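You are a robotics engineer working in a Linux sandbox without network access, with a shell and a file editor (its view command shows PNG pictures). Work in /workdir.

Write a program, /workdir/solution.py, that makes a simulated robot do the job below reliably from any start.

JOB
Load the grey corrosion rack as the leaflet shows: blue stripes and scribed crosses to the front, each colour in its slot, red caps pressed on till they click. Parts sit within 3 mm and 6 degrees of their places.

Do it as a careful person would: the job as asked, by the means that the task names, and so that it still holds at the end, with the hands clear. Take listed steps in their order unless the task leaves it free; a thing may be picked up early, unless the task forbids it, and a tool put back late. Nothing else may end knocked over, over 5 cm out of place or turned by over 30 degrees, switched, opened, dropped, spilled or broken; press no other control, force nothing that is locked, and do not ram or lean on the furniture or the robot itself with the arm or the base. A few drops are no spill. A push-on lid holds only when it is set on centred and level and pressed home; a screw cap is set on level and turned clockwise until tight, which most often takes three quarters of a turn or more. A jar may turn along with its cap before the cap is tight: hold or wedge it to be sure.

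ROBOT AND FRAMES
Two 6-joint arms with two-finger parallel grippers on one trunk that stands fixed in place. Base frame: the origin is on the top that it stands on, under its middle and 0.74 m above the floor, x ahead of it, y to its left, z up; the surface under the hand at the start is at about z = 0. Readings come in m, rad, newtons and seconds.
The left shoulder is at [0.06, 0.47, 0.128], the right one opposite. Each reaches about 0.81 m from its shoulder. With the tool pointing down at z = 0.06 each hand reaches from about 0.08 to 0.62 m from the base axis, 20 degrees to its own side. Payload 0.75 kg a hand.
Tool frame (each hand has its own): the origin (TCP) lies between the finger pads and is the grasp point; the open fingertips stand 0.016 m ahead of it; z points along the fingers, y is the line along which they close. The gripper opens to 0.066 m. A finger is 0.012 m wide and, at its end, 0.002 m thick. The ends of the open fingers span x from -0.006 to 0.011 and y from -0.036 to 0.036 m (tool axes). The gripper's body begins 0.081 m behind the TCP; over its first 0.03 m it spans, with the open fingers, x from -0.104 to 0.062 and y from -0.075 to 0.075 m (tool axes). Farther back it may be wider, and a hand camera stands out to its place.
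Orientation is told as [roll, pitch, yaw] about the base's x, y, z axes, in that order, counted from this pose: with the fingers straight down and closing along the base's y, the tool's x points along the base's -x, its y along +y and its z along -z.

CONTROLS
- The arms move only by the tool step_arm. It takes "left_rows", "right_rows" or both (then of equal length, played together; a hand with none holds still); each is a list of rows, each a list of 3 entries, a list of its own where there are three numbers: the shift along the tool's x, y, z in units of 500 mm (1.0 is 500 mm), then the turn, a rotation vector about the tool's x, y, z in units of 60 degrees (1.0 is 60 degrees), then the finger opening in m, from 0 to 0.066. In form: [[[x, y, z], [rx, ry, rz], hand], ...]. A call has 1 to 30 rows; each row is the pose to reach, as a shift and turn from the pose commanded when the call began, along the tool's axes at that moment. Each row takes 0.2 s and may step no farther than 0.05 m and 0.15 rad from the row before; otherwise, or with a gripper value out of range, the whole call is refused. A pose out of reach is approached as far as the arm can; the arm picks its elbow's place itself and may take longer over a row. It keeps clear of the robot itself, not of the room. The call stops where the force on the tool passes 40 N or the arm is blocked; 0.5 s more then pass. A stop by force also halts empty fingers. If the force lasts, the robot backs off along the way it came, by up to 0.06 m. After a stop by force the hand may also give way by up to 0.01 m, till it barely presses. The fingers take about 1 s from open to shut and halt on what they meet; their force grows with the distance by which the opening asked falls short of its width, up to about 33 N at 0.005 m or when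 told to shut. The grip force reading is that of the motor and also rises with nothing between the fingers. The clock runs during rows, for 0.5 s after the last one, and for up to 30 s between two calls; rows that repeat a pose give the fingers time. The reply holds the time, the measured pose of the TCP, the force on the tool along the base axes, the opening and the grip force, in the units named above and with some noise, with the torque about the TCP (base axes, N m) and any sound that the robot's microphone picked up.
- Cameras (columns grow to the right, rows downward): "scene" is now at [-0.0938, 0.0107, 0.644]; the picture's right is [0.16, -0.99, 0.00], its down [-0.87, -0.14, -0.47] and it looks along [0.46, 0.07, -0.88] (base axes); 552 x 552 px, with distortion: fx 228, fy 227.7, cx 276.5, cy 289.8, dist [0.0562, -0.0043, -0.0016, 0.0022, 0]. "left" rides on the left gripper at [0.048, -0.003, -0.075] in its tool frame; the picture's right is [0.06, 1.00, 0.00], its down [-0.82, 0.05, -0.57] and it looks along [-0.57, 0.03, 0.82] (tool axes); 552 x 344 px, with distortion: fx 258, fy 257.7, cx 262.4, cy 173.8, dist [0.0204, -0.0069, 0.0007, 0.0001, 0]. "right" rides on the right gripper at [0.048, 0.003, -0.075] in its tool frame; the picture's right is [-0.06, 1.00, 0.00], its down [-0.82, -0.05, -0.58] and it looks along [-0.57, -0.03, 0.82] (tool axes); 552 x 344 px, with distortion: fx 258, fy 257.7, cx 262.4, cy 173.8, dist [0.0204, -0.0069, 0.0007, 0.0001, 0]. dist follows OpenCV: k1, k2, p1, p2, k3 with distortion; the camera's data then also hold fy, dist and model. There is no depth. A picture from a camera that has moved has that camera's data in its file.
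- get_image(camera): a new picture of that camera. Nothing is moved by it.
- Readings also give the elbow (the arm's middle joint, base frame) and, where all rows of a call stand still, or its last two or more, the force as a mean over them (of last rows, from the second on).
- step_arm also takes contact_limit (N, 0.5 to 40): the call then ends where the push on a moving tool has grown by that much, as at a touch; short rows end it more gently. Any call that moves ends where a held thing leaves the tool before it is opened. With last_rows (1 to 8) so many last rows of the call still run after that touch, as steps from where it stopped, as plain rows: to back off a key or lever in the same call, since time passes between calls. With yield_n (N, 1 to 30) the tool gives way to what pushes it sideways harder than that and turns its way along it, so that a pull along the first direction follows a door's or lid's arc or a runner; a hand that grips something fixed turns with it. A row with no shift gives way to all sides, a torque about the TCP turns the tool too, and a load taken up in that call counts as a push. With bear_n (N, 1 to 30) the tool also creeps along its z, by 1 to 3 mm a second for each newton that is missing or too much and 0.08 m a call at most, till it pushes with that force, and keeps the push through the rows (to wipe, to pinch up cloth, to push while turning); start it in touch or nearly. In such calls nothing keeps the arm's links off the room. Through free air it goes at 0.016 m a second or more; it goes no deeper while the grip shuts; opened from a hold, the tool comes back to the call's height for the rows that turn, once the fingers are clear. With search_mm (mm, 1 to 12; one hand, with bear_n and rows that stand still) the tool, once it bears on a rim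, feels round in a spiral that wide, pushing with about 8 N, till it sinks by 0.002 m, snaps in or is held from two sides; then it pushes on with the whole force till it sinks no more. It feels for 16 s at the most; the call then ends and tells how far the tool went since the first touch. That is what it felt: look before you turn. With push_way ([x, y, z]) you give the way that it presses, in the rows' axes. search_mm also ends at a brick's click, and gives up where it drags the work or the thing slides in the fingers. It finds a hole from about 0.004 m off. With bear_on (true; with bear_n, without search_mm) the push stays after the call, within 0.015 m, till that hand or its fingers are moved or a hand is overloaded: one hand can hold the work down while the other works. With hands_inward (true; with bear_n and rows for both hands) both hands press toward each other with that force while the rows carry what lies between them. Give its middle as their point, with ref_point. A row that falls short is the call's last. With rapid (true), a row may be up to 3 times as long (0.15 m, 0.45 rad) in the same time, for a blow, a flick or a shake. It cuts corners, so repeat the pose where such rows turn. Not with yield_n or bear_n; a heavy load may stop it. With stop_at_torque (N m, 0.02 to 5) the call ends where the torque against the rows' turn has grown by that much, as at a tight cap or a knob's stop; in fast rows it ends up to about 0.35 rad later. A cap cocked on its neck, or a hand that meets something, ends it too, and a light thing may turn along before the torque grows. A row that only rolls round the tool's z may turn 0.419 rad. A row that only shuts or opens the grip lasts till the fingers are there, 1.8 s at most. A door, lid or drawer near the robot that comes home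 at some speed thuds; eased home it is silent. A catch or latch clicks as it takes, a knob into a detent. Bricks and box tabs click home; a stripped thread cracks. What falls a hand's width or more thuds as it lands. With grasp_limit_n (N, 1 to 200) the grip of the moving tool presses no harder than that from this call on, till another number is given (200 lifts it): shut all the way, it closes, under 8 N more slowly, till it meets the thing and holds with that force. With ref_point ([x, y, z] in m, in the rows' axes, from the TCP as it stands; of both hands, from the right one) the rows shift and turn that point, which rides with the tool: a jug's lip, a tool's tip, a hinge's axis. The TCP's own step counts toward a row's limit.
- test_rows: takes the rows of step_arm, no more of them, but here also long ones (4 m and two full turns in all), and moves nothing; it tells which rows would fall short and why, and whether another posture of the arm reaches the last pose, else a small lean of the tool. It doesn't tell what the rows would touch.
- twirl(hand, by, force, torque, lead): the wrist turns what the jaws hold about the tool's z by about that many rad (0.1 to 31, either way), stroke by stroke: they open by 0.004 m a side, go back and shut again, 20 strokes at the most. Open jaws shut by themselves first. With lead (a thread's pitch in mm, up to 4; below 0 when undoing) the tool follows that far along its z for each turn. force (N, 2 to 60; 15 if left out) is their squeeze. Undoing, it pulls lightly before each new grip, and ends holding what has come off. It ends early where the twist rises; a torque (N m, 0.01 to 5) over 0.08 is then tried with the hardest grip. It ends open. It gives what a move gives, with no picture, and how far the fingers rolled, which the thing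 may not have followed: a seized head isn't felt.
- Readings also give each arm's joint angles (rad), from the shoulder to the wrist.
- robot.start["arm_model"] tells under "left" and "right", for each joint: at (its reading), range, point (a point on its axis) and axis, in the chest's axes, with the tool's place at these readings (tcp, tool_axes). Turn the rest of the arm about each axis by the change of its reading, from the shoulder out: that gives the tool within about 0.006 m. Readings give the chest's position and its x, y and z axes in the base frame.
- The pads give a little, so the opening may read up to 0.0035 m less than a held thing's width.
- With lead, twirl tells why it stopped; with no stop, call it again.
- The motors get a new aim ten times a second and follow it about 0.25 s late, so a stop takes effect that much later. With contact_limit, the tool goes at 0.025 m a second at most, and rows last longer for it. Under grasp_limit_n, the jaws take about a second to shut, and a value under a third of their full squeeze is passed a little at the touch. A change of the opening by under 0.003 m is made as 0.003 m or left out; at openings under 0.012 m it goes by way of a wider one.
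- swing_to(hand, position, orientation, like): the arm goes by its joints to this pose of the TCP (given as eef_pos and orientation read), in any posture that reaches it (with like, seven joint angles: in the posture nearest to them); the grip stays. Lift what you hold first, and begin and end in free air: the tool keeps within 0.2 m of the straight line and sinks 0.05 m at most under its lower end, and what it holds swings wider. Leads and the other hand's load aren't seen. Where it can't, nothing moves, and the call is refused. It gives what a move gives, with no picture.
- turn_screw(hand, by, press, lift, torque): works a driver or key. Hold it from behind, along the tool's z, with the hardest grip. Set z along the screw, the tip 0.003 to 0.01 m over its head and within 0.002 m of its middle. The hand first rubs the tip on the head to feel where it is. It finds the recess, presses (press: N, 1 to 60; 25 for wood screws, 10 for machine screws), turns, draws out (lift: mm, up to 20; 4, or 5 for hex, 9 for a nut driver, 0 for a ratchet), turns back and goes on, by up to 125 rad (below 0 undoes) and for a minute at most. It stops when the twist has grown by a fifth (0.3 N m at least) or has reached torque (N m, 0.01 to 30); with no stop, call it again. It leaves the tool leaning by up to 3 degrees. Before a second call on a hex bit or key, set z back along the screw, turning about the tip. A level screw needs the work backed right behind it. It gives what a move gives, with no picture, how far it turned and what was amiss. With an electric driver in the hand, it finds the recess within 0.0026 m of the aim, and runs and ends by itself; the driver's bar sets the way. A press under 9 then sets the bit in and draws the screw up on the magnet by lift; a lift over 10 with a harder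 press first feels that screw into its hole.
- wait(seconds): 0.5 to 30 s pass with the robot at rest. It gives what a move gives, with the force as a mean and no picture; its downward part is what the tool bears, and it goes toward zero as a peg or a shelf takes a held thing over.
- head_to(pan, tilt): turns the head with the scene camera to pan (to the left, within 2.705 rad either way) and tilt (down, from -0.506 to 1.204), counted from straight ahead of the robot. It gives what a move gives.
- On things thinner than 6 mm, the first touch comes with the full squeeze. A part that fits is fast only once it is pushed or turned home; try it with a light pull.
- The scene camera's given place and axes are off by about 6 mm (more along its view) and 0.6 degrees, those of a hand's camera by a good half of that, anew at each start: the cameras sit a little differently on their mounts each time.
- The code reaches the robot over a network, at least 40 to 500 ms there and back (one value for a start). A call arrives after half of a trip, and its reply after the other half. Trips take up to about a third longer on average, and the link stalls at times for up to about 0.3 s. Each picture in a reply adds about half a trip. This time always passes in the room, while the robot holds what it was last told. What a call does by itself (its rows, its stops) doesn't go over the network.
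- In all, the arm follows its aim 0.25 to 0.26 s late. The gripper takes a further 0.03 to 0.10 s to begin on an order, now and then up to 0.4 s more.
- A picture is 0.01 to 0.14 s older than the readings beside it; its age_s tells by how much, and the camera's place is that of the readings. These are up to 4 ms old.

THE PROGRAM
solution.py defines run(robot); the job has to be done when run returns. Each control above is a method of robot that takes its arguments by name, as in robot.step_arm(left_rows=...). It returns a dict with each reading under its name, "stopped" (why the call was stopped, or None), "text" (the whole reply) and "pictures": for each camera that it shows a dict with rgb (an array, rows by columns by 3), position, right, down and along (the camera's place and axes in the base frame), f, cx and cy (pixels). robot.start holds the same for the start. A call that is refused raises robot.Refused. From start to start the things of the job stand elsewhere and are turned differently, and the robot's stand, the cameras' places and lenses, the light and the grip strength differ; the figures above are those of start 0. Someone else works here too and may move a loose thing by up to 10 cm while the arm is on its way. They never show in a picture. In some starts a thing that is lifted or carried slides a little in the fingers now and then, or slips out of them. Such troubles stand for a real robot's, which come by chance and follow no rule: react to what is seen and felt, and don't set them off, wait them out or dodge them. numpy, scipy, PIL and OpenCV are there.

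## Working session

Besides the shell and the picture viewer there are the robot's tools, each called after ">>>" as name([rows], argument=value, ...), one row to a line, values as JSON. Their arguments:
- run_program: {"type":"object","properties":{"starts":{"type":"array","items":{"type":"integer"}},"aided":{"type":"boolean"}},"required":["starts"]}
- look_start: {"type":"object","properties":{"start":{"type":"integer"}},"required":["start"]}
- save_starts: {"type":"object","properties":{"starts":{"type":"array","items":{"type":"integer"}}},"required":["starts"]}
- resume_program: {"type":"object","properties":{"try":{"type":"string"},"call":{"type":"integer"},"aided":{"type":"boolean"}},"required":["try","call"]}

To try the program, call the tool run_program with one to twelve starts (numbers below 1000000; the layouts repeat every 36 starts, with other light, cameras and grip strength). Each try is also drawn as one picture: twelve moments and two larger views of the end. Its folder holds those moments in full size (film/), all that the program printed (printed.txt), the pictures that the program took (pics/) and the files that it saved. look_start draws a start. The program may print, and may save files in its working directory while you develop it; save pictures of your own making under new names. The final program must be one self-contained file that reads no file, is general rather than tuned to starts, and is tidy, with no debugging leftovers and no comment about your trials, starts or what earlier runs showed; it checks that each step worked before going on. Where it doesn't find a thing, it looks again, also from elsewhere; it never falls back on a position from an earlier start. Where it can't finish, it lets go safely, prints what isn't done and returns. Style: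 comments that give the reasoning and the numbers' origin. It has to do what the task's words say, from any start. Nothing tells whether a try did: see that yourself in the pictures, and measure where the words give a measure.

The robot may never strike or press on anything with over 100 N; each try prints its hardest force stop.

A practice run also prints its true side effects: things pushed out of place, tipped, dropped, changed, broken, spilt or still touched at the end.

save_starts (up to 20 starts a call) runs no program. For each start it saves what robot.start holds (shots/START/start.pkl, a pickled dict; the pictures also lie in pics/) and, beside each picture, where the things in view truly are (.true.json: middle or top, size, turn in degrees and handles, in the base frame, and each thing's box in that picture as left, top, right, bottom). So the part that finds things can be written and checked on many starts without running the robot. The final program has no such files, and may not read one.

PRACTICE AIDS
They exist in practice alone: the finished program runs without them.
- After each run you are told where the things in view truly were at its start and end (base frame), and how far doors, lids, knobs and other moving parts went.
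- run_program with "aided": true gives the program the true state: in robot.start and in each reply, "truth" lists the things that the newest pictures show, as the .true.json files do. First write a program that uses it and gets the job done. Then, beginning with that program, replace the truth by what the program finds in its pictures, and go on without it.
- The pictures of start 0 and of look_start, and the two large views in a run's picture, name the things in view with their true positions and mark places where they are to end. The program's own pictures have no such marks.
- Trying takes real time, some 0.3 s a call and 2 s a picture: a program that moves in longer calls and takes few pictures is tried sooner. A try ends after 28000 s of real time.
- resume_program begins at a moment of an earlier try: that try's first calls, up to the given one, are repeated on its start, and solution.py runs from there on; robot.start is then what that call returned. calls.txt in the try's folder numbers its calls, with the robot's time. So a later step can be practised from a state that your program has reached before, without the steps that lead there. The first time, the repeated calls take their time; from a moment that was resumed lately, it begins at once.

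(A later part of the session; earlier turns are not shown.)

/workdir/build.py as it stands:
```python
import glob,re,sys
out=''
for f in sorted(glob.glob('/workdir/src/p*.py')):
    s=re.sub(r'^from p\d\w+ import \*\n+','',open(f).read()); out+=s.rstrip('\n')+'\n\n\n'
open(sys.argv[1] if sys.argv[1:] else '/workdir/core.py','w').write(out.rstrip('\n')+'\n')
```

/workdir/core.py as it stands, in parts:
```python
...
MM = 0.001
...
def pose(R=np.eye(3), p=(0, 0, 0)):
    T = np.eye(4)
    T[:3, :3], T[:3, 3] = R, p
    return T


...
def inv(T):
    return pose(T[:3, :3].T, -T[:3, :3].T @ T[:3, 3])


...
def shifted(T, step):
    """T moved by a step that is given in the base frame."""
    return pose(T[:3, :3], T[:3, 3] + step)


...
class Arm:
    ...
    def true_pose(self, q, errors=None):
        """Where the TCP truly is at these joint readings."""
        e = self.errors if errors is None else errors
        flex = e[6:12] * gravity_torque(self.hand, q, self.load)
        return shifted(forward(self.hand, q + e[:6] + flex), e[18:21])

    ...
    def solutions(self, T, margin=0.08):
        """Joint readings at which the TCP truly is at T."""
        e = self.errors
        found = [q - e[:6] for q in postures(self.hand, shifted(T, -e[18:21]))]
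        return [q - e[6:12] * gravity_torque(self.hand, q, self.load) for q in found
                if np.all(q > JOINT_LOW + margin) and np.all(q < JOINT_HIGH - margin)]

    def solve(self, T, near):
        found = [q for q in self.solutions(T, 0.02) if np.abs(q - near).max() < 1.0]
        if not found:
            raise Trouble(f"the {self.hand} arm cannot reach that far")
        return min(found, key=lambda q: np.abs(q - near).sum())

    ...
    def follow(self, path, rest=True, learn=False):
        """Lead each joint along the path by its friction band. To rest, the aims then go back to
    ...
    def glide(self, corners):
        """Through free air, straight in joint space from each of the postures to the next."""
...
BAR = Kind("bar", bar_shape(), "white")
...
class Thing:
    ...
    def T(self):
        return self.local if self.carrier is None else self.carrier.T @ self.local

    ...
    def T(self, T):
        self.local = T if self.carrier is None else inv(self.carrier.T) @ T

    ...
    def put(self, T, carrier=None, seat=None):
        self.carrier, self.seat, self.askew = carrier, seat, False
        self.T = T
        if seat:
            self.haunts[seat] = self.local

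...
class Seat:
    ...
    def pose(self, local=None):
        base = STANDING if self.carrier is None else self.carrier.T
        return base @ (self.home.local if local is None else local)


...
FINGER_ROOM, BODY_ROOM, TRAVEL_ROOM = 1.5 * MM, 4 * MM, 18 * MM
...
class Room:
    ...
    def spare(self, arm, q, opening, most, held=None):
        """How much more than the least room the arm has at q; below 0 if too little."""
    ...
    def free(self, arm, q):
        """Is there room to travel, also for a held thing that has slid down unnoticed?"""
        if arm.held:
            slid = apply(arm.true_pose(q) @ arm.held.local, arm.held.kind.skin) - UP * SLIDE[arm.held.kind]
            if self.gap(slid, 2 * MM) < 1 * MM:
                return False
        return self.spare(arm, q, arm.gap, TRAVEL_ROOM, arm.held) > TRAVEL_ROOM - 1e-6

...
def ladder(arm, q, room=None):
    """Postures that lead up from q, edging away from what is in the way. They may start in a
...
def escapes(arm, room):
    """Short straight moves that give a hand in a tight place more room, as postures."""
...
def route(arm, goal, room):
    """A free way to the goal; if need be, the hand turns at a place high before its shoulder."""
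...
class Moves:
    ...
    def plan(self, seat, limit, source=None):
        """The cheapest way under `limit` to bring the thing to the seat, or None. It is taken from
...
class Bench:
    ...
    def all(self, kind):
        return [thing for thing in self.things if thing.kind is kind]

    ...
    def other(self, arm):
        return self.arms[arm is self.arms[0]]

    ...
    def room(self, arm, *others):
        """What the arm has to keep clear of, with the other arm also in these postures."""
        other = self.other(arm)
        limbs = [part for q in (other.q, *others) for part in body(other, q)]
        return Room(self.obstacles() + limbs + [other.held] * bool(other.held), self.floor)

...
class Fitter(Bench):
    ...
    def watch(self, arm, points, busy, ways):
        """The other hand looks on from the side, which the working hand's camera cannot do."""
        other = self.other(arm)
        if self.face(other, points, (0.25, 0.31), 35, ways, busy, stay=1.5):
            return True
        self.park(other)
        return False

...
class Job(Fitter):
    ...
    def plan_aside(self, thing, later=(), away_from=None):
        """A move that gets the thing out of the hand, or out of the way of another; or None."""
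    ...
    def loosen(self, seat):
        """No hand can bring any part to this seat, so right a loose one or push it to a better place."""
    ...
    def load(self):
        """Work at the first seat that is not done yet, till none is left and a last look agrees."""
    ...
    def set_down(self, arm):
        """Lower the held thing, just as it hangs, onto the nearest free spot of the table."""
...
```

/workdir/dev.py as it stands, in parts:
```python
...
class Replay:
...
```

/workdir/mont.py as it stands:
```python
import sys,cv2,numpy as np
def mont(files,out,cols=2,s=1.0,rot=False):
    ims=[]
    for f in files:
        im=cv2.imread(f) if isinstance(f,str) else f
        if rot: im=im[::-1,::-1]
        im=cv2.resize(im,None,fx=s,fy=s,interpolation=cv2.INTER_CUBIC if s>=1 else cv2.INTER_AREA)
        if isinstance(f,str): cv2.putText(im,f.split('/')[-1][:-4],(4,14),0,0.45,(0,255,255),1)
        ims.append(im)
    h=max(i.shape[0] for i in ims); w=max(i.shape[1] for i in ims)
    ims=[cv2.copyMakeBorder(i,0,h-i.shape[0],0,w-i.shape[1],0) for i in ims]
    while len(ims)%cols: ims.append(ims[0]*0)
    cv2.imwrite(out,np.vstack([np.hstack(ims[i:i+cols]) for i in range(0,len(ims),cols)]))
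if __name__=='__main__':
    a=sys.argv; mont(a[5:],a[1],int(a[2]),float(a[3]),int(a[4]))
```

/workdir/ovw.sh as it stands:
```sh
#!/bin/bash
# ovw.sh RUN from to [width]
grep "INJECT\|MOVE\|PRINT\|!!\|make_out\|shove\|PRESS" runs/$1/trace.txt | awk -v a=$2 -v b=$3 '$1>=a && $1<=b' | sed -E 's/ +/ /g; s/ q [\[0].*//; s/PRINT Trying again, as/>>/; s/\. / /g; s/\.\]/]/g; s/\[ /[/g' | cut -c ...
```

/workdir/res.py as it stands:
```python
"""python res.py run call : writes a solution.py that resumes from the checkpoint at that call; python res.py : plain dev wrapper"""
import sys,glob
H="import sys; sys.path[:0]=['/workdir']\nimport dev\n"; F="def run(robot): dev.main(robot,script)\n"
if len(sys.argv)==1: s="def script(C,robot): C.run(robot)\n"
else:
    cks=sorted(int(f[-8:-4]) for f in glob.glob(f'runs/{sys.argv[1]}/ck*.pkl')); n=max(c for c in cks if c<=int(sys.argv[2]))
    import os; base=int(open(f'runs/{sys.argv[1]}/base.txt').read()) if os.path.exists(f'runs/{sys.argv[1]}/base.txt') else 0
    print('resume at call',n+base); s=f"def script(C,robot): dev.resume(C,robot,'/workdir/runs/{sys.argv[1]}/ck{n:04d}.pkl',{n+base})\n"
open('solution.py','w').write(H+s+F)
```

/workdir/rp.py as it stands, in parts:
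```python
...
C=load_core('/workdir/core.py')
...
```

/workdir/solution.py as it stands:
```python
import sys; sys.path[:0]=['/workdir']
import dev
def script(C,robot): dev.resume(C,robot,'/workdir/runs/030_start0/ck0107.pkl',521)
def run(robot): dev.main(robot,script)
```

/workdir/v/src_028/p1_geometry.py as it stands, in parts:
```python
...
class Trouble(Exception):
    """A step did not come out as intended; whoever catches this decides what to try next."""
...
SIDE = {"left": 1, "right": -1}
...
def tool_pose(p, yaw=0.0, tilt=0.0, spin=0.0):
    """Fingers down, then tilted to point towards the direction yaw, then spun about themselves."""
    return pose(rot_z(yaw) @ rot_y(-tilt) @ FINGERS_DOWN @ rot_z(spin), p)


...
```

View /workdir/runs/031_start0/film.png

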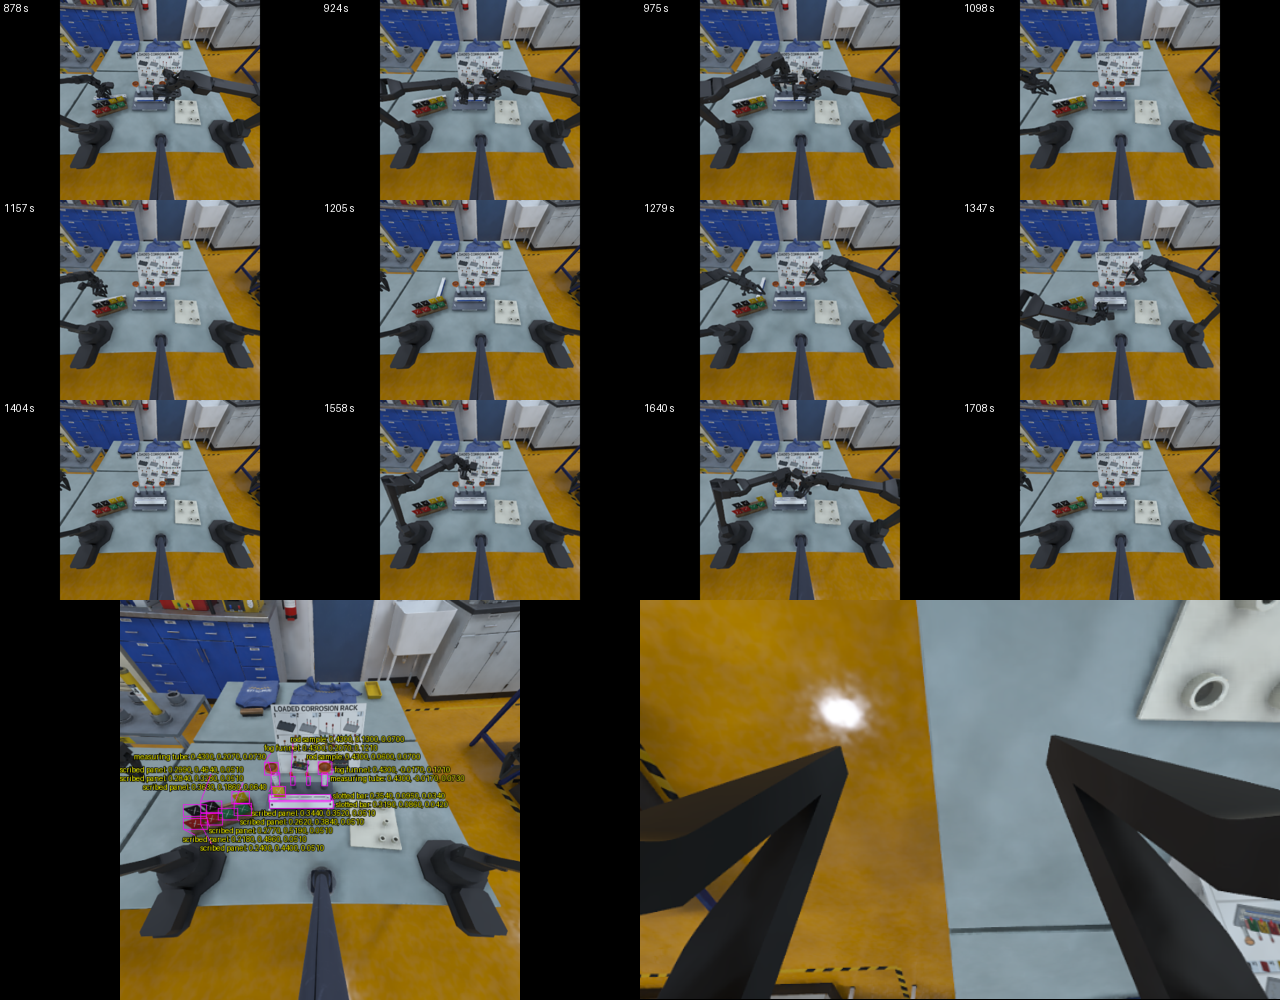

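```bash
cd /workdir && ./ovw.sh 031_start0 0 720 170 | grep -v "no free way" | head; ./tr.sh 031_start0 44 50 'fit' 150; ls runs/031_start0/ck* | tr '\n' ' ' | cut -c1-300; cat rp.py | head -30; cat src/p2_arm.py
```

```text
 13 1225 make_out bar 0.69 [518.7 402.7 10.9] [0.0, -0.0, -1.0] cpu 11.5
 19 1249 MOVE left bar [519 403 22] -> [310 80 66] cost 1.4 (g0.7 pick 0.2 put 0.6) slant 160 cam high open 45 depth 0
 100 1426 make_out bar 0.59 [282 93.1 40.5] [0.94, -0.0, 0.34] cpu 19.2
 118 1487 make_out bar 0.53 [281.4 87.3 39.8] [0.89, -0.0, 0.46] cpu 20.3
 154 1579 make_out bar 0.63 [791.9 195.3 23.2] [0.69, -0.0, 0.72] cpu 15.0
 163 1608 MOVE left yellow panel [315 408 14] -> [344 185 29] cost 2.9 (g1.0 pick 0.0 put 1.9) slant 30 cam high open 28 depth 7
 202 1708 PRINT Not done: bars, panels of the rear row, panels of the front row.
 45 1329 fingers 45 -> 45.0
 46 1331 line [-1.6 1.6 -1.5] 7mrad gap 44.7 ~
 46 1331 RECOVER
 47 1333 relocate -> the left arm has no free way
 47 1333 PRINT Trying again, as the left arm has no free way.
 47 1333 RECOVER
 48 1334 relocate -> the left arm has no free way
 48 1334 PRINT Trying again, as the left arm has no free way.
 48 1334 RECOVER
 49 1336 relocate -> the left arm has no free way
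 49 1336 PRINT Trying again, as the left arm has no free way.
 49 1336 RECOVER
 50 1337 relocate -> the left arm has no free way
 50 1337 PRINT Trying again, as the left arm has no free way.
 50 1337 RECOVER
runs/031_start0/ck0000.pkl runs/031_start0/ck0016.pkl runs/031_start0/ck0046.pkl runs/031_start0/ck0047.pkl runs/031_start0/ck0048.pkl runs/031_start0/ck0049.pkl runs/031_start0/ck0050.pkl runs/031_start0/ck0051.pkl runs/031_start0/ck0052.pkl runs/031_start0/ck0053.pkl runs/031_start0/ck0054.pkl run
"""Replay helpers: job,args,robot = start(run, call) replays from the last checkpoint at or before call till that call; pairs(run) gives the state at stereo pictures."""
from dev import *
from mont import mont
C=load_core('/workdir/core.py')
def state(run,call,until='stereo'):
    """job state on entering the stereo() whose second picture is `call` (replayed with the run's own code), with fresh views"""
    d=f'runs/{run}'; O=load_core(d+'/core_used.py')
    ck=max(int(f[-8:-4]) for f in glob.glob(d+'/ck*.pkl') if int(f[-8:-4])<call-1)
    r=Replay(d,ck); j,a=load(O,f'{d}/ck{ck:04d}.pkl',r); st=O.Job.stereo; O.print=lambda *a:None
    class Stop(BaseException): pass
    def stereo(s,*a):
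        if r.n>=call-2: raise Stop(a)
        return st(s,*a)
    O.Job.stereo=stereo
    try: j.advance(*a)
    except Stop as e:
        b=io.BytesIO(); save(O,(j,e.args[0]),'/tmp/st.pkl',r); sys.modules['core']=C; j,a=load(C,'/tmp/st.pkl',r); return j,a,r
def zoom(v,things,p,half=45,s=5,only=None,lab=''):
    im=draw(v,things,s,rot=False,only=only); u=(v.project(p)[0]*s).astype(int); h=half*s
    im=cv2.copyMakeBorder(im,h,h,h,h,0); u=u.clip(0,(v.width*s,v.height*s)); im=im[u[1]:u[1]+2*h,u[0]:u[0]+2*h][::-1,::-1].copy()
    cv2.putText(im,lab,(4,20),0,.7,(0,255,255),2); return im
def at_view(run,ck,call):
    """job from checkpoint ck with the arms as read at picture `call`, and that view"""
    ck=max(int(f[-8:-4]) for f in glob.glob(f'runs/{run}/ck*.pkl') if int(f[-8:-4])<=ck)
    r=Replay(f'runs/{run}',call-1); j,a=load(C,f'runs/{run}/ck{ck:04d}.pkl',r); sys.modules['core']=C
    rep=[e[2] for e in r.L[:call] if isinstance(e[2],dict) and 'left_eef_pos' in e[2]][-1]
    for arm in j.arms: arm.read(rep); vars(arm).setdefault('mount',None)
    cam=r.L[call][1]['camera']; return j,j.view(next((a for a in j.arms if a.hand==cam),None))
from p1_geometry import *


# ----------------------------------------------------------------------------------------------
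# Moving one arm precisely in spite of its soft joints
# ----------------------------------------------------------------------------------------------

# Each joint behaves like a spring with dry friction: it rests below its aim in proportion to the
# gravity torque, and trails it by a fixed band in the direction in which it last turned. The
# figures (rad per N m, rad) come from comparing aims with joint readings.
SAG = np.array([0, 2.25, 1.7, 0, 4, 0]) * 1e-3
BAND = np.array([2, 4, 6.5, 3, 3.5, 3]) * 1e-3
BAND_PER_TORQUE = np.array([0, 1.1, 0, 0, 0, 0]) * 1e-3
STIFFNESS = np.array([43, 265, 227, 10.45, 37.1, 10.4])       # N m per rad
WIDE_OPEN = 0.066
CAUGHT = 2              # a held thing that stops the arm so often is caught, and must not be dragged on


class Arm:
    def __init__(self, robot, hand):
        self.robot, self.hand = robot, hand
        # Calibration: joint offsets, joint flex per N m, camera mount error, shift of the base.
        self.errors = np.zeros(21)
        self.held, self.grasp, self.load, self.clicked = None, None, 0.0, False
        self.stops = 0                      # how often it was stopped since it last took something
        self.trim = np.zeros((2, 6))        # what this arm's sag and bands differ by from the above
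        self.mount = None                   # the camera's nominal pose in the tool frame
        self.tied = np.eye(4)               # error of the tool's pose when the held thing was measured
        self.read(robot.start)
        self.aim, self.opening, self.anchored = self.q.copy(), WIDE_OPEN, False

    def read(self, reply):
        """Take in the readings. The TCP's pose has more digits than the joints, so use both."""
        get = lambda name: np.array(reply[f"{self.hand}_{name}"], float)
        q = get("joint angles")[[0, 1, 3, 4, 5, 6]] * JOINT_SIGN[self.hand]
        R = Rotation.from_euler("xyz", get("orientation")).as_matrix() @ FINGERS_DOWN
        T = forward(self.hand, q)
        weight = 1 / np.repeat([1e-4, 4e-4], 3)
        miss = np.r_[get("eef_pos") - T[:3, 3], vector_of(R @ T[:3, :3].T)] * weight
        J = jacobian(self.hand, q) * weight[:, None]
        self.q = q + np.linalg.solve(J.T @ J + np.eye(6) / 5e-4 ** 2, J.T @ miss)
        self.T, self.gap, self.reply = self.true_pose(self.q), float(get("opening")), reply
        self.clicked |= any(word in str(reply.get("heard")) for word in ("snap", "click"))

    def true_pose(self, q, errors=None):
        """Where the TCP truly is at these joint readings."""
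        e = self.errors if errors is None else errors
        flex = e[6:12] * gravity_torque(self.hand, q, self.load)
        return shifted(forward(self.hand, q + e[:6] + flex), e[18:21])

    def camera_pose(self, q, errors=None):
        e = self.errors if errors is None else errors
        return nudged(self.true_pose(q, e) @ self.mount, e[12:18])

    def solutions(self, T, margin=0.08):
        """Joint readings at which the TCP truly is at T."""
        e = self.errors
        found = [q - e[:6] for q in postures(self.hand, shifted(T, -e[18:21]))]
        return [q - e[6:12] * gravity_torque(self.hand, q, self.load) for q in found
                if np.all(q > JOINT_LOW + margin) and np.all(q < JOINT_HIGH - margin)]

    def solve(self, T, near):
        found = [q for q in self.solutions(T, 0.02) if np.abs(q - near).max() < 1.0]
        if not found:
            raise Trouble(f"the {self.hand} arm cannot reach that far")
        return min(found, key=lambda q: np.abs(q - near).sum())

    def lag(self, q):
        """Where the joints rest relative to their aim, and the friction band round that."""
        torque = gravity_torque(self.hand, q)
        extra = (gravity_torque(self.hand, q, self.load) - torque) / STIFFNESS
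        return self.trim + [SAG * torque + extra, BAND + BAND_PER_TORQUE * np.abs(torque)]

    def command(self, control, aim, **arguments):
        try:
            reply = control(**arguments)
        except self.robot.Refused as refusal:
            raise Trouble(f"a move of the {self.hand} arm was refused: {refusal}") from None
        self.read(reply)
        why = reply["stopped"] or "out of reach" in reply["text"] and "a row was out of its reach"
        self.aim, self.anchored = aim, not why
        if why:
            self.aim, self.stops = self.q - self.lag(self.q)[0], self.stops + 1
            raise Trouble(f"the {self.hand} arm was stopped: {why}")

    def send(self, aims, opening=None, **options):
        """Take the motors through the given aims. A row may go 0.05 m and 0.15 rad."""
        def rows_between(a, b):
            if not exceeds(difference(forward(self.hand, a), forward(self.hand, b)), 48, 8.3):
                return [b]
            return rows_between(a, (a + b) / 2) + rows_between((a + b) / 2, b)

        aims = [q for pair in zip([self.aim] + aims, aims) for q in rows_between(*pair)]
        self.opening = self.opening if opening is None else opening
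        for k in range(0, len(aims), 30):
            start, part = forward(self.hand, self.aim), aims[k:k + 30]
            steps = [difference(start, forward(self.hand, q)) for q in part]
            rows = [[list(x[:3] / 0.5), list(x[3:] / (60 * DEG)), float(self.opening)] for x in steps]
            self.command(self.robot.step_arm, part[-1], **{self.hand + "_rows": rows}, **options)

    def follow(self, path, rest=True, learn=False):
        """Lead each joint along the path by its friction band. To rest, the aims then go back to
        the middle of the bands, where the joints do not creep on. What a move through free air
        misses by can serve to trim sag and bands."""
        before, lead, aims = self.q, np.zeros(6), []
        for q in path:
            sag, band = self.lag(q)
            lead, before = np.clip(lead + (q - before) / 0.0015, -1, 1), q
            aims.append(q - sag + band * lead)
        self.send(aims + [aims[-1], aims[-1], path[-1] - sag] * rest)
        if learn:
            miss = np.clip(self.q - path[-1], -0.006, 0.006)
            self.trim = np.clip(self.trim + 0.2 * miss * [np.abs(lead), -lead], [-1.5 * BAND, -0.5 * BAND], 1.5 * BAND)

    def line(self, T, step=0.012, point=(0, 0, 0), **options):
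        """Straight to T, in steps of at most `step` a row that shorten towards the end.
        Shoulder and elbow jump rather than turn by less than 3 or 4 mrad; so they then stay as
        they are, and the wrist brings `point` (tool axes) over its place instead."""
        x = difference(self.T, T)
        rows = int(max(np.linalg.norm(x[:3]) / step, np.linalg.norm(x[3:]) / 0.08) * 1.4) + 1
        path = [self.q]
        for s in np.arange(1, rows + 1) / rows:
            path.append(self.solve(nudged(self.T, x * (1 - (1 - s) ** 1.4)), path[-1]))
        path = np.array(path[1:])
        still = np.abs(path - self.q).max(0) < (0, 0.003, 0.004, 0, 0, 0)
        if still.any():
            J = jacobian(self.hand, self.q)
            J[:3] += np.cross(J[3:].T, self.T[:3, :3] @ point).T
            J /= np.array([0.3 * MM, 0.3 * MM, 2 * MM, 0.01, 0.01, 0.01])[:, None]
            left_out = (path - self.q)[:, still]
            path[:, ~still] += np.linalg.lstsq(J[:, ~still], J[:, still] @ left_out.T, rcond=0.01)[0].T
            path[:, still] -= left_out
        self.follow(path, **options)

    def settle(self, T, points, tolerance, slack):
        """Go to T, and again till these points (tool axes) are over their places. A height that
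        is within the slack is kept, so that the coarse shoulder need not move once more.
        Returns False if the hand has come down on something; in free air it ends 5 mm high at most."""
        rise = 0.0
        for attempt in range(5):
            self.line(shifted(T, UP * rise), point=np.mean(points, 0), learn=True)
            miss = apply(self.T, points) - apply(T, points)
            if miss[:, 2].mean() > 8 * MM:
                return False
            level = abs(miss[:, 2].mean()) < slack
            if level and np.hypot(*miss.T[:2]).max() < tolerance * (1 + attempt / 4):
                break
            rise = miss[:, 2].mean() * level
        return True

    def glide(self, corners):
        """Through free air, straight in joint space from each of the postures to the next."""
        path = [self.q]
        for a, b in zip([self.q] + corners, corners):
            poses = [forward(self.hand, q) for q in np.linspace(a, b, 6)]
            steps = np.array([difference(*pair) for pair in zip(poses, poses[1:])]).reshape(-1, 2, 3)
            # The lead over friction takes up some of the way that a row may go.
            rows = int(5 * (np.linalg.norm(steps, axis=2) / (0.038, 0.125)).max()) + 1
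            shares = (np.arange(rows + 1) + 0.5) / rows if rows > 2 else np.arange(1, rows + 1) / rows
            path += [a + (b - a) * share for share in shares.clip(0, 1)]
        self.follow(path[1:], rest=False)
        if np.linalg.norm(self.T[:3, 3] - self.true_pose(path[-1])[:3, 3]) > 0.008:
            self.anchor(self.solve(self.true_pose(path[-1]), self.q))

    def anchor(self, q):
        """Rows count from the pose last commanded, which is unknown at the start and after a stop.
        A swing to a posture close by makes it known."""
        aim = q - self.lag(q)[0]
        T = forward(self.hand, aim)
        self.command(self.robot.swing_to, aim, hand=self.hand, position=list(T[:3, 3]),
                     orientation=list(Rotation.from_matrix(T[:3, :3] @ FINGERS_DOWN).as_euler("xyz")),
                     like=list(np.insert(aim * JOINT_SIGN[self.hand], 2, 0.0)))

    def fingers(self, opening, **options):
        self.send([self.aim] * 2, opening, **options)

    def grips(self, width):
        """The pads give, so the opening reads about 1 mm less than the width of what they hold."""
        return abs(self.gap + 0.7 * MM - width) < 2.5 * MM and self.gap > 0.5 * MM

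    def relax(self):
        """Aim at where the arm is, so that it neither presses nor springs when it lets go."""
        self.send([self.q - self.lag(self.q)[0]])
```

```bash
cd /workdir && cat > st.py <<'E'
from rp import *
run,ck=sys.argv[1],int(sys.argv[2]); r=Replay(f'runs/{run}',ck); j,a=load(C,f'runs/{run}/ck{ck:04d}.pkl',r); sys.modules['core']=C
np.set_printoptions(precision=2,suppress=True)
arm=j.arms[0 if len(sys.argv)<4 else int(sys.argv[3])]; j.floor=C.TALLEST; room=j.room(arm); print(arm.q,arm.T[:3,3],arm.T[:3,2])
for q in C.ladder(arm,arm.q,room): print(q,arm.true_pose(q)[:3,3],round(room.spare(arm,q,arm.gap,0.018)*1e3,1),room.free(arm,q))
print(len(list(C.escapes(arm,room))))
goal=arm.solutions(C.tool_pose((0.25,0.55*C.SIDE[arm.hand],0.28)))[0]; print(goal); print(C.route(arm,goal,room))
E
python st.py 031_start0 47; grep -n "JOINT_LOW\|JOINT_HIGH" src/p1_geometry.py
```

```text
[-1.5   0.22  2.29  1.74  0.93 -1.02] [0.25 0.1  0.09] [ 0.85 -0.35 -0.4 ]
[-1.5   0.22  2.29  1.74  0.93 -1.02] [0.25 0.1  0.09] -22.2 False
0
[ 0.38 -0.49  1.86  0.05  1.74  0.42]
None
113:JOINT_LOW = np.array([-3.054, -1.815, 0.035, -3.054, -1.833, -3.054])
114:JOINT_HIGH = np.array([3.054, 1.222, 3.107, 3.054, 2.199, 3.054])
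```

```bash
cd /workdir && python pa.py <<'E'
@@ 6
    def spare(self, arm, q, opening, most, held=None):
        """How much more than the least room the arm has at q; below 0 if too little."""
====
    def spare(self, arm, q, opening, most, held=None, least=0.0):
        """How much more than the least room the arm has at q; below 0 if too little. The figure is
        exact only between `least` and `most`."""
@@ 6
            if most < 0:
                break
        return most
====
            if most < least:
                break
        return most
@@ 6
    spare = lambda n: room.spare(arm, n, arm.gap, TRAVEL_ROOM, arm.held) if room else TRAVEL_ROOM
====
    spare = lambda n: room.spare(arm, n, arm.gap, TRAVEL_ROOM, arm.held, -np.inf) if room else TRAVEL_ROOM
@@ 6
    now = room.spare(arm, arm.q, arm.gap, TRAVEL_ROOM, arm.held)
    for way in
====
    for way in
@@ 6
        spare = [room.spare(arm, q, arm.gap, TRAVEL_ROOM, arm.held) for q in path[1:]]
====
        now, *spare = [room.spare(arm, q, arm.gap, TRAVEL_ROOM, arm.held, -np.inf) for q in path]
E
python st.py 031_start0 47
```

```text
[-1.5   0.22  2.29  1.74  0.93 -1.02] [0.25 0.1  0.09] [ 0.85 -0.35 -0.4 ]
[-1.5   0.22  2.29  1.74  0.93 -1.02] [0.25 0.1  0.09] -22.2 False
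[-1.5   0.14  2.27  1.68  0.92 -0.91] [0.25 0.1  0.11] -43.5 False
[-1.5   0.08  2.25  1.62  0.92 -0.8 ] [0.25 0.1  0.14] -18.5 False
[-1.5   0.02  2.22  1.55  0.92 -0.69] [0.25 0.1  0.16] -3.8 False
[-1.5  -0.03  2.18  1.49  0.93 -0.58] [0.25 0.1  0.19] 18.0 True
[-1.5  -0.08  2.13  1.43  0.95 -0.47] [0.25 0.1  0.21] 18.0 True
[-1.5  -0.12  2.08  1.37  0.97 -0.37] [0.25 0.1  0.24] 18.0 True
[-1.5  -0.14  2.02  1.32  0.99 -0.27] [0.25 0.1  0.26] 18.0 True
[-1.5  -0.17  1.96  1.27  1.02 -0.18] [0.25 0.1  0.29] 18.0 True
[-1.5  -0.18  1.89  1.22  1.05 -0.09] [0.25 0.1  0.31] 18.0 True
[-1.5  -0.19  1.82  1.18  1.08 -0.  ] [0.25 0.1  0.34] 18.0 True
[-1.5  -0.19  1.73  1.15  1.12  0.08] [0.25 0.1  0.36] 18.0 True
4
[ 0.38 -0.49  1.86  0.05  1.74  0.42]
[array([-1.5 ,  0.14,  2.27,  1.68,  0.92, -0.91]), array([-1.5 ,  0.08,  2.25,  1.62,  0.92, -0.8 ]), array([-1.5 ,  0.02,  2.22,  1.55,  0.92, -0.69]), array([-1.5 , -0.03,  2.18,  1.49,  0.93, -0.58]), array([ 0.38, -0.49,  1.86,  0.05,  1.74,  0.42])]
```

```bash
cd /workdir && python pa.py <<'E'
@@ 9
        found = []
        for x, y in product(np.arange(0.16
====
        found, clear = [], 0.045 if kind is BAR and thing.T[2, 2] < 0.7 else 0.014
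        for x, y in product(np.arange(0.16
@@ 9
bool(carrier), 0.015) > 0.014 and (
====
bool(carrier), clear + MM) > clear and (
E
python res.py 030_start0 107
```

```text
resume at call 521
```

>>> resume_program(try="030_start0", call=521)

```text
start 0: the program ran to its end; ended at 1815 s after 176 calls; force stops 0; side effects: none; picture: runs/032_start0/film.png
truly, at the start (base frame, m): slotted bar middle [0.429, 0.463, 0.011], turned -95.0 degrees; slotted bar middle [0.513, 0.424, 0.011], turned -92.0 degrees; scribed panel middle [0.277, 0.519, 0.051], turned -68.0 degrees; scribed panel middle [0.218, 0.496, 0.051], turned -68.0 degrees; scribed panel middle [0.322, 0.408, 0.051], turned -68.0 degrees; scribed panel middle [0.262, 0.384, 0.051], turned -68.0 degrees; scribed panel middle [0.344, 0.352, 0.051], turned -68.0 degrees; scribed panel middle [0.284, 0.328, 0.051], turned -68.0 degrees; scribed panel middle [0.299, 0.464, 0.051], turned -68.0 degrees; scribed panel middle [0.24, 0.44, 0.051], turned -68.0 degrees; rod sample middle [0.163, -0.244, 0.057], turned -95.0 degrees; measuring tube middle [0.328, -0.185, 0.06], turned -95.0 degrees; fog funnel middle [0.218, -0.155, 0.046], turned 176.0 degrees; rod sample middle [0.159, -0.294, 0.057], turned -95.0 degrees; measuring tube middle [0.32, -0.28, 0.06], turned -95.0 degrees; fog funnel middle [0.475, -0.324, 0.036], turned -47.0 degrees
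truly, at the end (base frame, m): 
Trying again, as the left arm has no free way. x12; Trying again, as no hand can bring a panel to its seat. x13; Trying again, as the rack is not where it was. x5; Giving up, as the last look over the rack did not succeed. x1; Not done: bars, panels of the rear row, panels of the front row. x1
```

```bash
cd /workdir; ./ovw.sh 032_start0 0 720 170 | awk '{k=$3 $4 $5 $6; if(k!=p)print; p=k}' | head -30
```

```text
 13 1225 make_out bar 0.66 [518.8 402.8 10.8] [0.0, -0.0, -1.0] cpu 12.3
 19 1249 MOVE left bar [519 403 22] -> [150 160 43] cost 3.3 (g1.9 pick 0.0 put 1.4) slant 180 cam low open 45 depth 0
 32 1293 >> the left arm has no free way.
 33 1299 MOVE left bar [518 403 110] -> [150 160 43] cost 1.7 (g0.0 pick 0.0 put 1.7) slant 179 cam high open 45 depth 0
 34 1311 >> the left arm has no free way.
 35 1318 MOVE left bar [517 403 111] -> [150 160 43] cost 3.2 (g0.0 pick 0.0 put 1.7) slant 179 cam high open 45 depth 0
 36 1330 >> the left arm has no free way.
 37 1337 MOVE left bar [517 403 110] -> [150 160 43] cost 4.7 (g0.0 pick 0.0 put 1.7) slant 179 cam high open 45 depth 0
 38 1349 >> the left arm has no free way.
 39 1355 MOVE left bar [516 404 110] -> [150 160 43] cost 6.2 (g0.0 pick 0.0 put 1.7) slant 179 cam high open 45 depth 0
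 40 1367 >> the left arm has no free way.
 41 1373 MOVE left bar [516 404 110] -> [150 160 43] cost 7.7 (g0.0 pick 0.0 put 1.7) slant 179 cam high open 45 depth 0
 42 1382 >> the left arm has no free way.
 43 1388 MOVE left bar [515 404 109] -> [150 160 43] cost 9.2 (g0.0 pick 0.0 put 1.7) slant 179 cam high open 45 depth 0
 44 1396 >> the left arm has no free way.
 45 1403 MOVE left bar [515 405 109] -> [150 160 43] cost 10.7 (g0.0 pick 0.0 put 1.7) slant 179 cam high open 45 depth 0
 46 1412 >> the left arm has no free way.
 47 1418 MOVE left bar [515 405 109] -> [150 160 43] cost 12.2 (g0.0 pick 0.0 put 1.7) slant 179 cam high open 45 depth 0
 48 1426 >> the left arm has no free way.
 49 1432 MOVE left bar [514 405 109] -> [150 160 43] cost 13.7 (g0.0 pick 0.0 put 1.7) slant 179 cam high open 45 depth 0
 50 1441 >> the left arm has no free way.
 51 1447 MOVE left bar [514 406 109] -> [150 160 43] cost 15.2 (g0.0 pick 0.0 put 1.7) slant 179 cam high open 45 depth 0
 52 1456 >> the left arm has no free way.
 53 1462 MOVE left bar [514 406 109] -> [150 160 43] cost 16.7 (g0.0 pick 0.0 put 1.7) slant 179 cam high open 45 depth 0
 54 1471 >> the left arm has no free way.
 55 1477 >> no hand can bring a panel to its seat.
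 81 1565 >> the rack is not where it was.
 169 1791 PRINT Giving up, as the last look over the rack did not succeed.
 176 1814 PRINT Not done: bars, panels of the rear row, panels of the front row.
```

View /workdir/runs/032_start0/film.png

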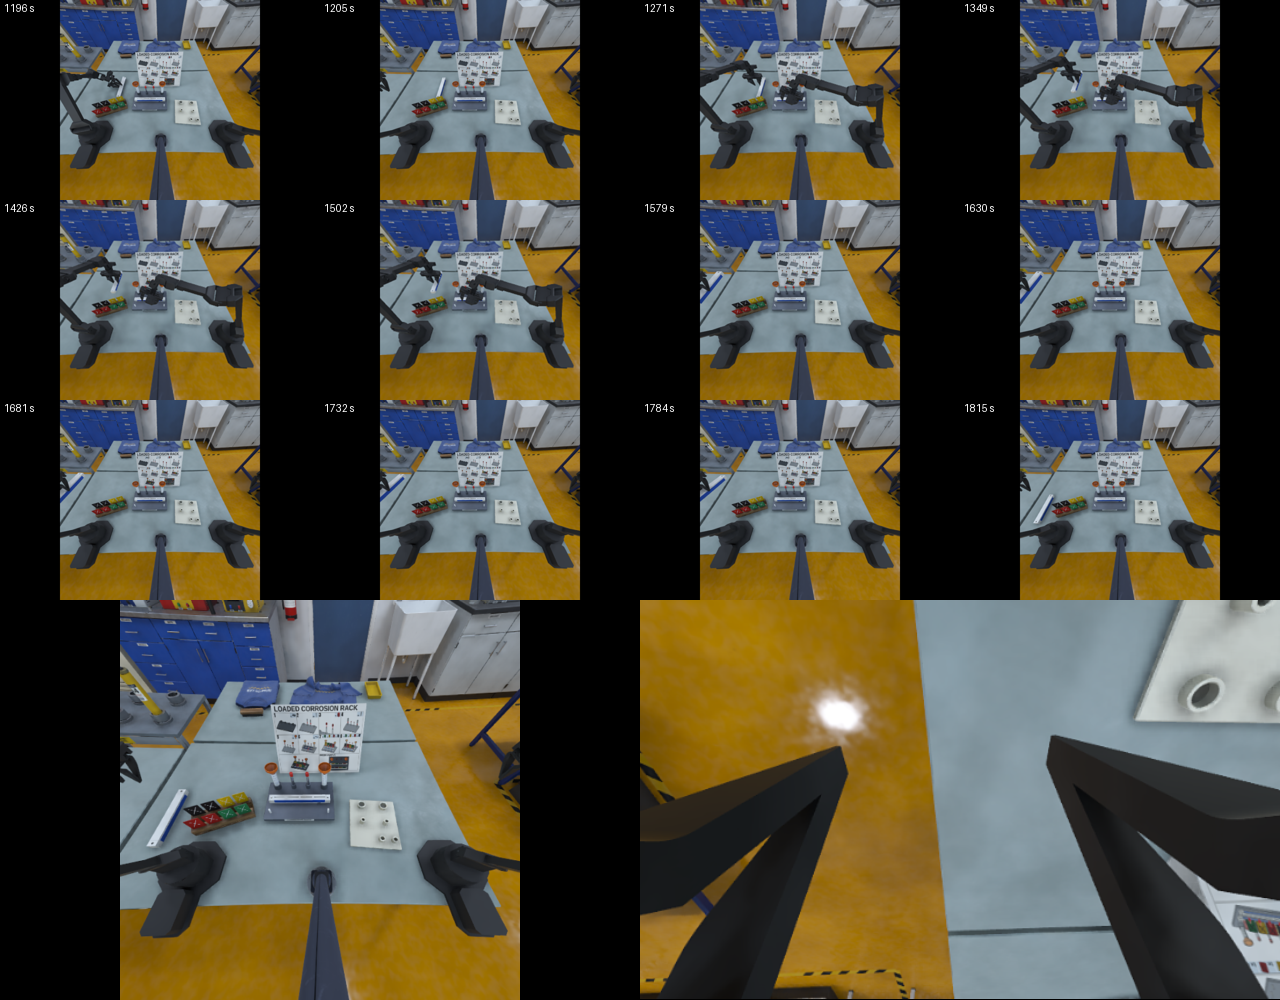

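```bash
cd /workdir && ls runs/032_start0/ck* | head -5 | tr '\n' ' '; cat > st2.py <<'E'
from rp import *
run,ck=sys.argv[1],int(sys.argv[2]); r=Replay(f'runs/{run}',ck); j,a=load(C,f'runs/{run}/ck{ck:04d}.pkl',r); sys.modules['core']=C
np.set_printoptions(precision=2,suppress=True)
arm=j.arms[0]; th=arm.held; p=j.plan_aside(th); print(p.cost,p.put.q,arm.q,j.arms[1].T[:3,3])
T=p.seat.pose(p.put.place.local); hover=C.shifted(T,C.UP*0.022)@C.inv(th.local); goal=arm.solve(hover,p.put.q)
for park in (0,1):
    if park: o=j.arms[1]; o.q=o.solutions(C.tool_pose((0.25,-0.55,0.28)))[0]
    room=j.room(arm)
    for q in C.ladder(arm,goal,room): print(q,arm.true_pose(q)[:3,3],round(room.spare(arm,q,arm.gap,0.018,th,-1)*1e3,1),room.free(arm,q))
    print(C.route(arm,goal,room) is not None)
E
python st2.py 032_start0 33
```

```text
runs/032_start0/ck0000.pkl runs/032_start0/ck0016.pkl runs/032_start0/ck0032.pkl runs/032_start0/ck0033.pkl runs/032_start0/ck0034.pkl 1.7322994698562169 [-1.9   0.34  2.3   1.15  1.29 -1.06] [-0.18  0.31  1.54  0.06  1.26 -0.14] [0.23 0.09 0.17]
[-1.9   0.27  2.3   1.13  1.33 -0.99] [0.15 0.19 0.07] 18.0 True
[-1.9   0.19  2.29  1.12  1.37 -0.91] [0.15 0.19 0.09] 18.0 True
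[-1.9   0.12  2.27  1.11  1.41 -0.83] [0.15 0.19 0.12] 18.0 True
[-1.9   0.05  2.25  1.1   1.46 -0.75] [0.15 0.19 0.14] 18.0 True
[-1.9  -0.01  2.21  1.09  1.5  -0.68] [0.15 0.19 0.17] 18.0 True
[-1.9  -0.06  2.17  1.09  1.55 -0.6 ] [0.15 0.19 0.19] 18.0 True
[-1.9  -0.1   2.13  1.09  1.6  -0.52] [0.15 0.19 0.22] 18.0 True
[-1.96 -0.11  2.05  1.07  1.69 -0.47] [0.13 0.19 0.24] 17.1 False
[-1.99 -0.08  1.93  1.08  1.76 -0.4 ] [0.11 0.17 0.27] 3.1 False
[-2.04 -0.07  1.83  1.08  1.85 -0.36] [0.09 0.17 0.29] 18.0 True
[-2.04 -0.08  1.76  1.1   1.89 -0.28] [0.09 0.17 0.32] 18.0 True
[-2.04 -0.09  1.68  1.13  1.93 -0.2 ] [0.09 0.17 0.34] 18.0 True
[-2.04 -0.09  1.6   1.16  1.97 -0.12] [0.09 0.17 0.37] 18.0 True
False
[-1.9   0.27  2.3   1.13  1.33 -0.99] [0.15 0.19 0.07] 18.0 True
[-1.9   0.19  2.29  1.12  1.37 -0.91] [0.15 0.19 0.09] 18.0 True
[-1.9   0.12  2.27  1.11  1.41 -0.83] [0.15 0.19 0.12] 18.0 True
[-1.9   0.05  2.25  1.1   1.46 -0.75] [0.15 0.19 0.14] 18.0 True
[-1.9  -0.01  2.21  1.09  1.5  -0.68] [0.15 0.19 0.17] 18.0 True
[-1.9  -0.06  2.17  1.09  1.55 -0.6 ] [0.15 0.19 0.19] 18.0 True
[-1.9  -0.1   2.13  1.09  1.6  -0.52] [0.15 0.19 0.22] 18.0 True
[-1.9  -0.13  2.07  1.1   1.64 -0.44] [0.15 0.19 0.24] 18.0 True
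[-1.9  -0.16  2.01  1.11  1.68 -0.37] [0.15 0.19 0.27] 18.0 True
[-1.9  -0.18  1.95  1.12  1.72 -0.29] [0.15 0.19 0.29] 18.0 True
[-1.9  -0.19  1.88  1.13  1.76 -0.22] [0.15 0.19 0.32] 18.0 True
[-1.9  -0.2   1.8   1.15  1.8  -0.14] [0.15 0.19 0.34] 18.0 True
[-1.9  -0.2   1.71  1.17  1.84 -0.06] [0.15 0.19 0.37] 18.0 True
True
```

```bash
cd /workdir && python pa.py <<'E'
@@ 7
    def travel(self, arm, goal):
...
    def face(self
====
    def travel(self, arm, goal, first=True):
        """If there is no free way, the other arm makes room, and then this one backs out."""
        arm.watching = False
        if np.abs(goal - arm.q).max() < 0.02:
            return
        corners = route(arm, goal, self.room(arm))
        if corners is None and first:
            with suppress(Trouble):
                self.travel(self.other(arm), parked(self.other(arm)), first=False)
            corners = route(arm, goal, self.room(arm))
        if corners is None:
            arm.follow(next(escapes(arm, self.room(arm)), [arm.q]), rest=False)
            corners = route(arm, goal, self.room(arm))
        if corners is None:
            raise Trouble(f"the {arm.hand} arm has no free way")
        arm.glide(corners)

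    def park(self, *arms):
        for arm in arms or sorted(self.arms, key=lambda a: -a.T[1, 3] * SIDE[a.hand]):
            self.travel(arm, parked(arm))

@@ 6
def blind(points):
====
def parked(arm):
    """A posture out of the scene camera's view of the things, and above them all."""
    return arm.solutions(tool_pose((0.25, 0.55 * SIDE[arm.hand], 0.28)))[0]


def blind(points):
@@ 2
        self.stops = 0 
====
        self.watching = False               # whether its camera is trained on the other hand's work
        self.stops = 0 
@@ 8
        if self.face(other, points, (0.25, 0.31), 35, ways, busy, stay=1.5):
            return True
        self.park(other)
        return False
====
        other.watching = self.face(other, points, (0.25, 0.31), 35, ways, busy, stay=1.5)
        if not other.watching:
            self.park(other)
@@ 8
        watching = not face_down and self.watch(arm, sights, busy + [plan.put.q], ways)
====
        if not face_down:
            self.watch(arm, sights, busy + [plan.put.q], ways)
@@ 8
        if not watching:
====
        if not self.other(arm).watching:
@@ 9
np.random.default_rng(0).uniform
====
np.random.default_rng(len(thing.failures)).uniform
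@@ 9
        for thing in [] if any(arm.held for arm in self.arms) else loose:
====
        for thing in loose:
@@ 9
        if not plan:
            return self.loosen(seat)
====
        if not plan:
            full = [arm for arm in self.arms if arm.held]
            return self.set_down(full[0]) if full else self.loosen(seat)
E
sed -n 1,30p src/p1_geometry.py
```

```text
from collections import Counter, namedtuple
from copy import copy
from itertools import product

import cv2
import numpy as np
from scipy.ndimage import gaussian_filter, map_coordinates, maximum_filter
from scipy.spatial.transform import Rotation

MM = 0.001
DEG = np.pi / 180
UP = np.array([0.0, 0.0, 1.0])


class Trouble(Exception):
    """A step did not come out as intended; whoever catches this decides what to try next."""


# ----------------------------------------------------------------------------------------------
# Poses (4 x 4 matrices)
# ----------------------------------------------------------------------------------------------

def rot_x(a):
    c, s = np.cos(a), np.sin(a)
    return np.array([[1, 0, 0], [0, c, -s], [0, s, c]])


def rot_y(a):
    c, s = np.cos(a), np.sin(a)
    return np.array([[c, 0, s], [0, 1, 0], [-s, 0, c]])
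```

```bash
cd /workdir && python pa.py <<'E'
@@ 7
        """If there is no free way, the other arm makes room, and then this one backs out."""
...
        if corners is None:
            raise Trouble(f"the {arm.hand} arm has no free way")
====
        """If there is no free way, the arm backs out, and then the other one makes room."""
        arm.watching = False
        if np.abs(goal - arm.q).max() < 0.02:
            return
        corners = route(arm, goal, self.room(arm))
        if corners is None:
            arm.follow(next(escapes(arm, self.room(arm)), [arm.q]), rest=False)
            corners = route(arm, goal, self.room(arm))
        if corners is None and first:
            self.travel(self.other(arm), parked(self.other(arm)), first=False)
            corners = route(arm, goal, self.room(arm))
E
grep -n "setdefault\|mount" res.py dev.py | head; python res.py 030_start0 107
```

```text
dev.py:3:os.environ.setdefault('OMP_NUM_THREADS','1'); os.environ.setdefault('OPENBLAS_NUM_THREADS','1')
dev.py:28:            a=s.real.setdefault(name,[0,0,0]); a[0]+=1; a[1]+=time.time()-t; a[2]+=r.get('clock',s.clock)-s.clock; s.clock=r.get('clock',s.clock)
dev.py:61:    for t in (r[0] if isinstance(r,tuple) else r).things: vars(t).setdefault('haunts',{t.seat:t.local} if t.seat else {})
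dev.py:149:    for k,v in vars(fresh).items(): vars(j).setdefault(k,v)
dev.py:151:        for k,v in vars(f).items(): vars(arm).setdefault(k,v)
dev.py:153:        for k,v in vars(C.Thing(t.kind,t.local)).items(): vars(t).setdefault(k,v)
resume at call 521
```

>>> resume_program(try="030_start0", call=521)

```text
start 0: the program ran to its end; ended at 2033 s after 291 calls; force stops 0; side effects: none; picture: runs/033_start0/film.png
truly, at the start (base frame, m): slotted bar middle [0.429, 0.463, 0.011], turned -95.0 degrees; slotted bar middle [0.513, 0.424, 0.011], turned -92.0 degrees; scribed panel middle [0.277, 0.519, 0.051], turned -68.0 degrees; scribed panel middle [0.218, 0.496, 0.051], turned -68.0 degrees; scribed panel middle [0.322, 0.408, 0.051], turned -68.0 degrees; scribed panel middle [0.262, 0.384, 0.051], turned -68.0 degrees; scribed panel middle [0.344, 0.352, 0.051], turned -68.0 degrees; scribed panel middle [0.284, 0.328, 0.051], turned -68.0 degrees; scribed panel middle [0.299, 0.464, 0.051], turned -68.0 degrees; scribed panel middle [0.24, 0.44, 0.051], turned -68.0 degrees; rod sample middle [0.163, -0.244, 0.057], turned -95.0 degrees; measuring tube middle [0.328, -0.185, 0.06], turned -95.0 degrees; fog funnel middle [0.218, -0.155, 0.046], turned 176.0 degrees; rod sample middle [0.159, -0.294, 0.057], turned -95.0 degrees; measuring tube middle [0.32, -0.28, 0.06], turned -95.0 degrees; fog funnel middle [0.475, -0.324, 0.036], turned -47.0 degrees
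truly, at the end (base frame, m): 
Trying again, as the bar is not where it was. x4; Not done: bars, panels of the front row. x1
```

```bash
cd /workdir; ./ovw.sh 033_start0 0 720 170 | head -30
```

```text
 13 1225 make_out bar 0.66 [518.7 403.1 10.7] [0.0, -0.0, -1.0] cpu 11.7
 19 1249 MOVE left bar [519 403 22] -> [150 160 43] cost 3.3 (g1.9 pick 0.0 put 1.4) slant 180 cam low open 45 depth 0
 61 1375 make_out bar 0.61 [217.2 163.3 15.7] [-0.87, -0.03, -0.49] cpu 14.0
 79 1432 make_out bar 0.22 [165.9 145.7 11 ] [0.0, -0.0, 1.0] cpu 17.1
 94 1484 make_out bar 0.61 [185.3 162 11.7] [-0.0, 0.0, -1.0] cpu 19.8
 100 1518 MOVE left bar [183 162 23] -> [150 160 43] cost 2.3 (g0.4 pick 0.4 put 1.6) slant 180 cam low open 45 depth 0
 105 1552 >> the bar is not where it was.
 116 1579 MOVE left bar [183 162 23] -> [150 160 43] cost 2.3 (g0.4 pick 0.4 put 1.6) slant 180 cam low open 45 depth 0
 121 1613 >> the bar is not where it was.
 132 1640 MOVE left bar [183 162 23] -> [150 160 43] cost 2.3 (g0.4 pick 0.4 put 1.6) slant 180 cam low open 45 depth 0
 137 1675 >> the bar is not where it was.
 148 1701 MOVE left bar [183 162 23] -> [150 160 43] cost 2.3 (g0.4 pick 0.4 put 1.6) slant 180 cam low open 45 depth 0
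 153 1736 >> the bar is not where it was.
 164 1763 MOVE left red panel [234 440 14] -> [344 4 29] cost 3.2 (g0.1 pick 0.1 put 3.1) slant 10 cam low open 28 depth 5
 195 1826 MOVE left black panel [293 463 15] -> [344 65 30] cost 0.8 (g0.0 pick 0.1 put 0.7) slant 0 cam high open 28 depth 9
 224 1884 MOVE left green panel [277 331 14] -> [343 125 30] cost 0.8 (g0.0 pick 0.0 put 0.7) slant 0 cam high open 28 depth 9
 251 1935 MOVE left yellow panel [315 408 14] -> [344 185 30] cost 2.9 (g1.0 pick 0.0 put 1.9) slant 30 cam high open 28 depth 7
 291 2033 PRINT Not done: bars, panels of the front row.
```

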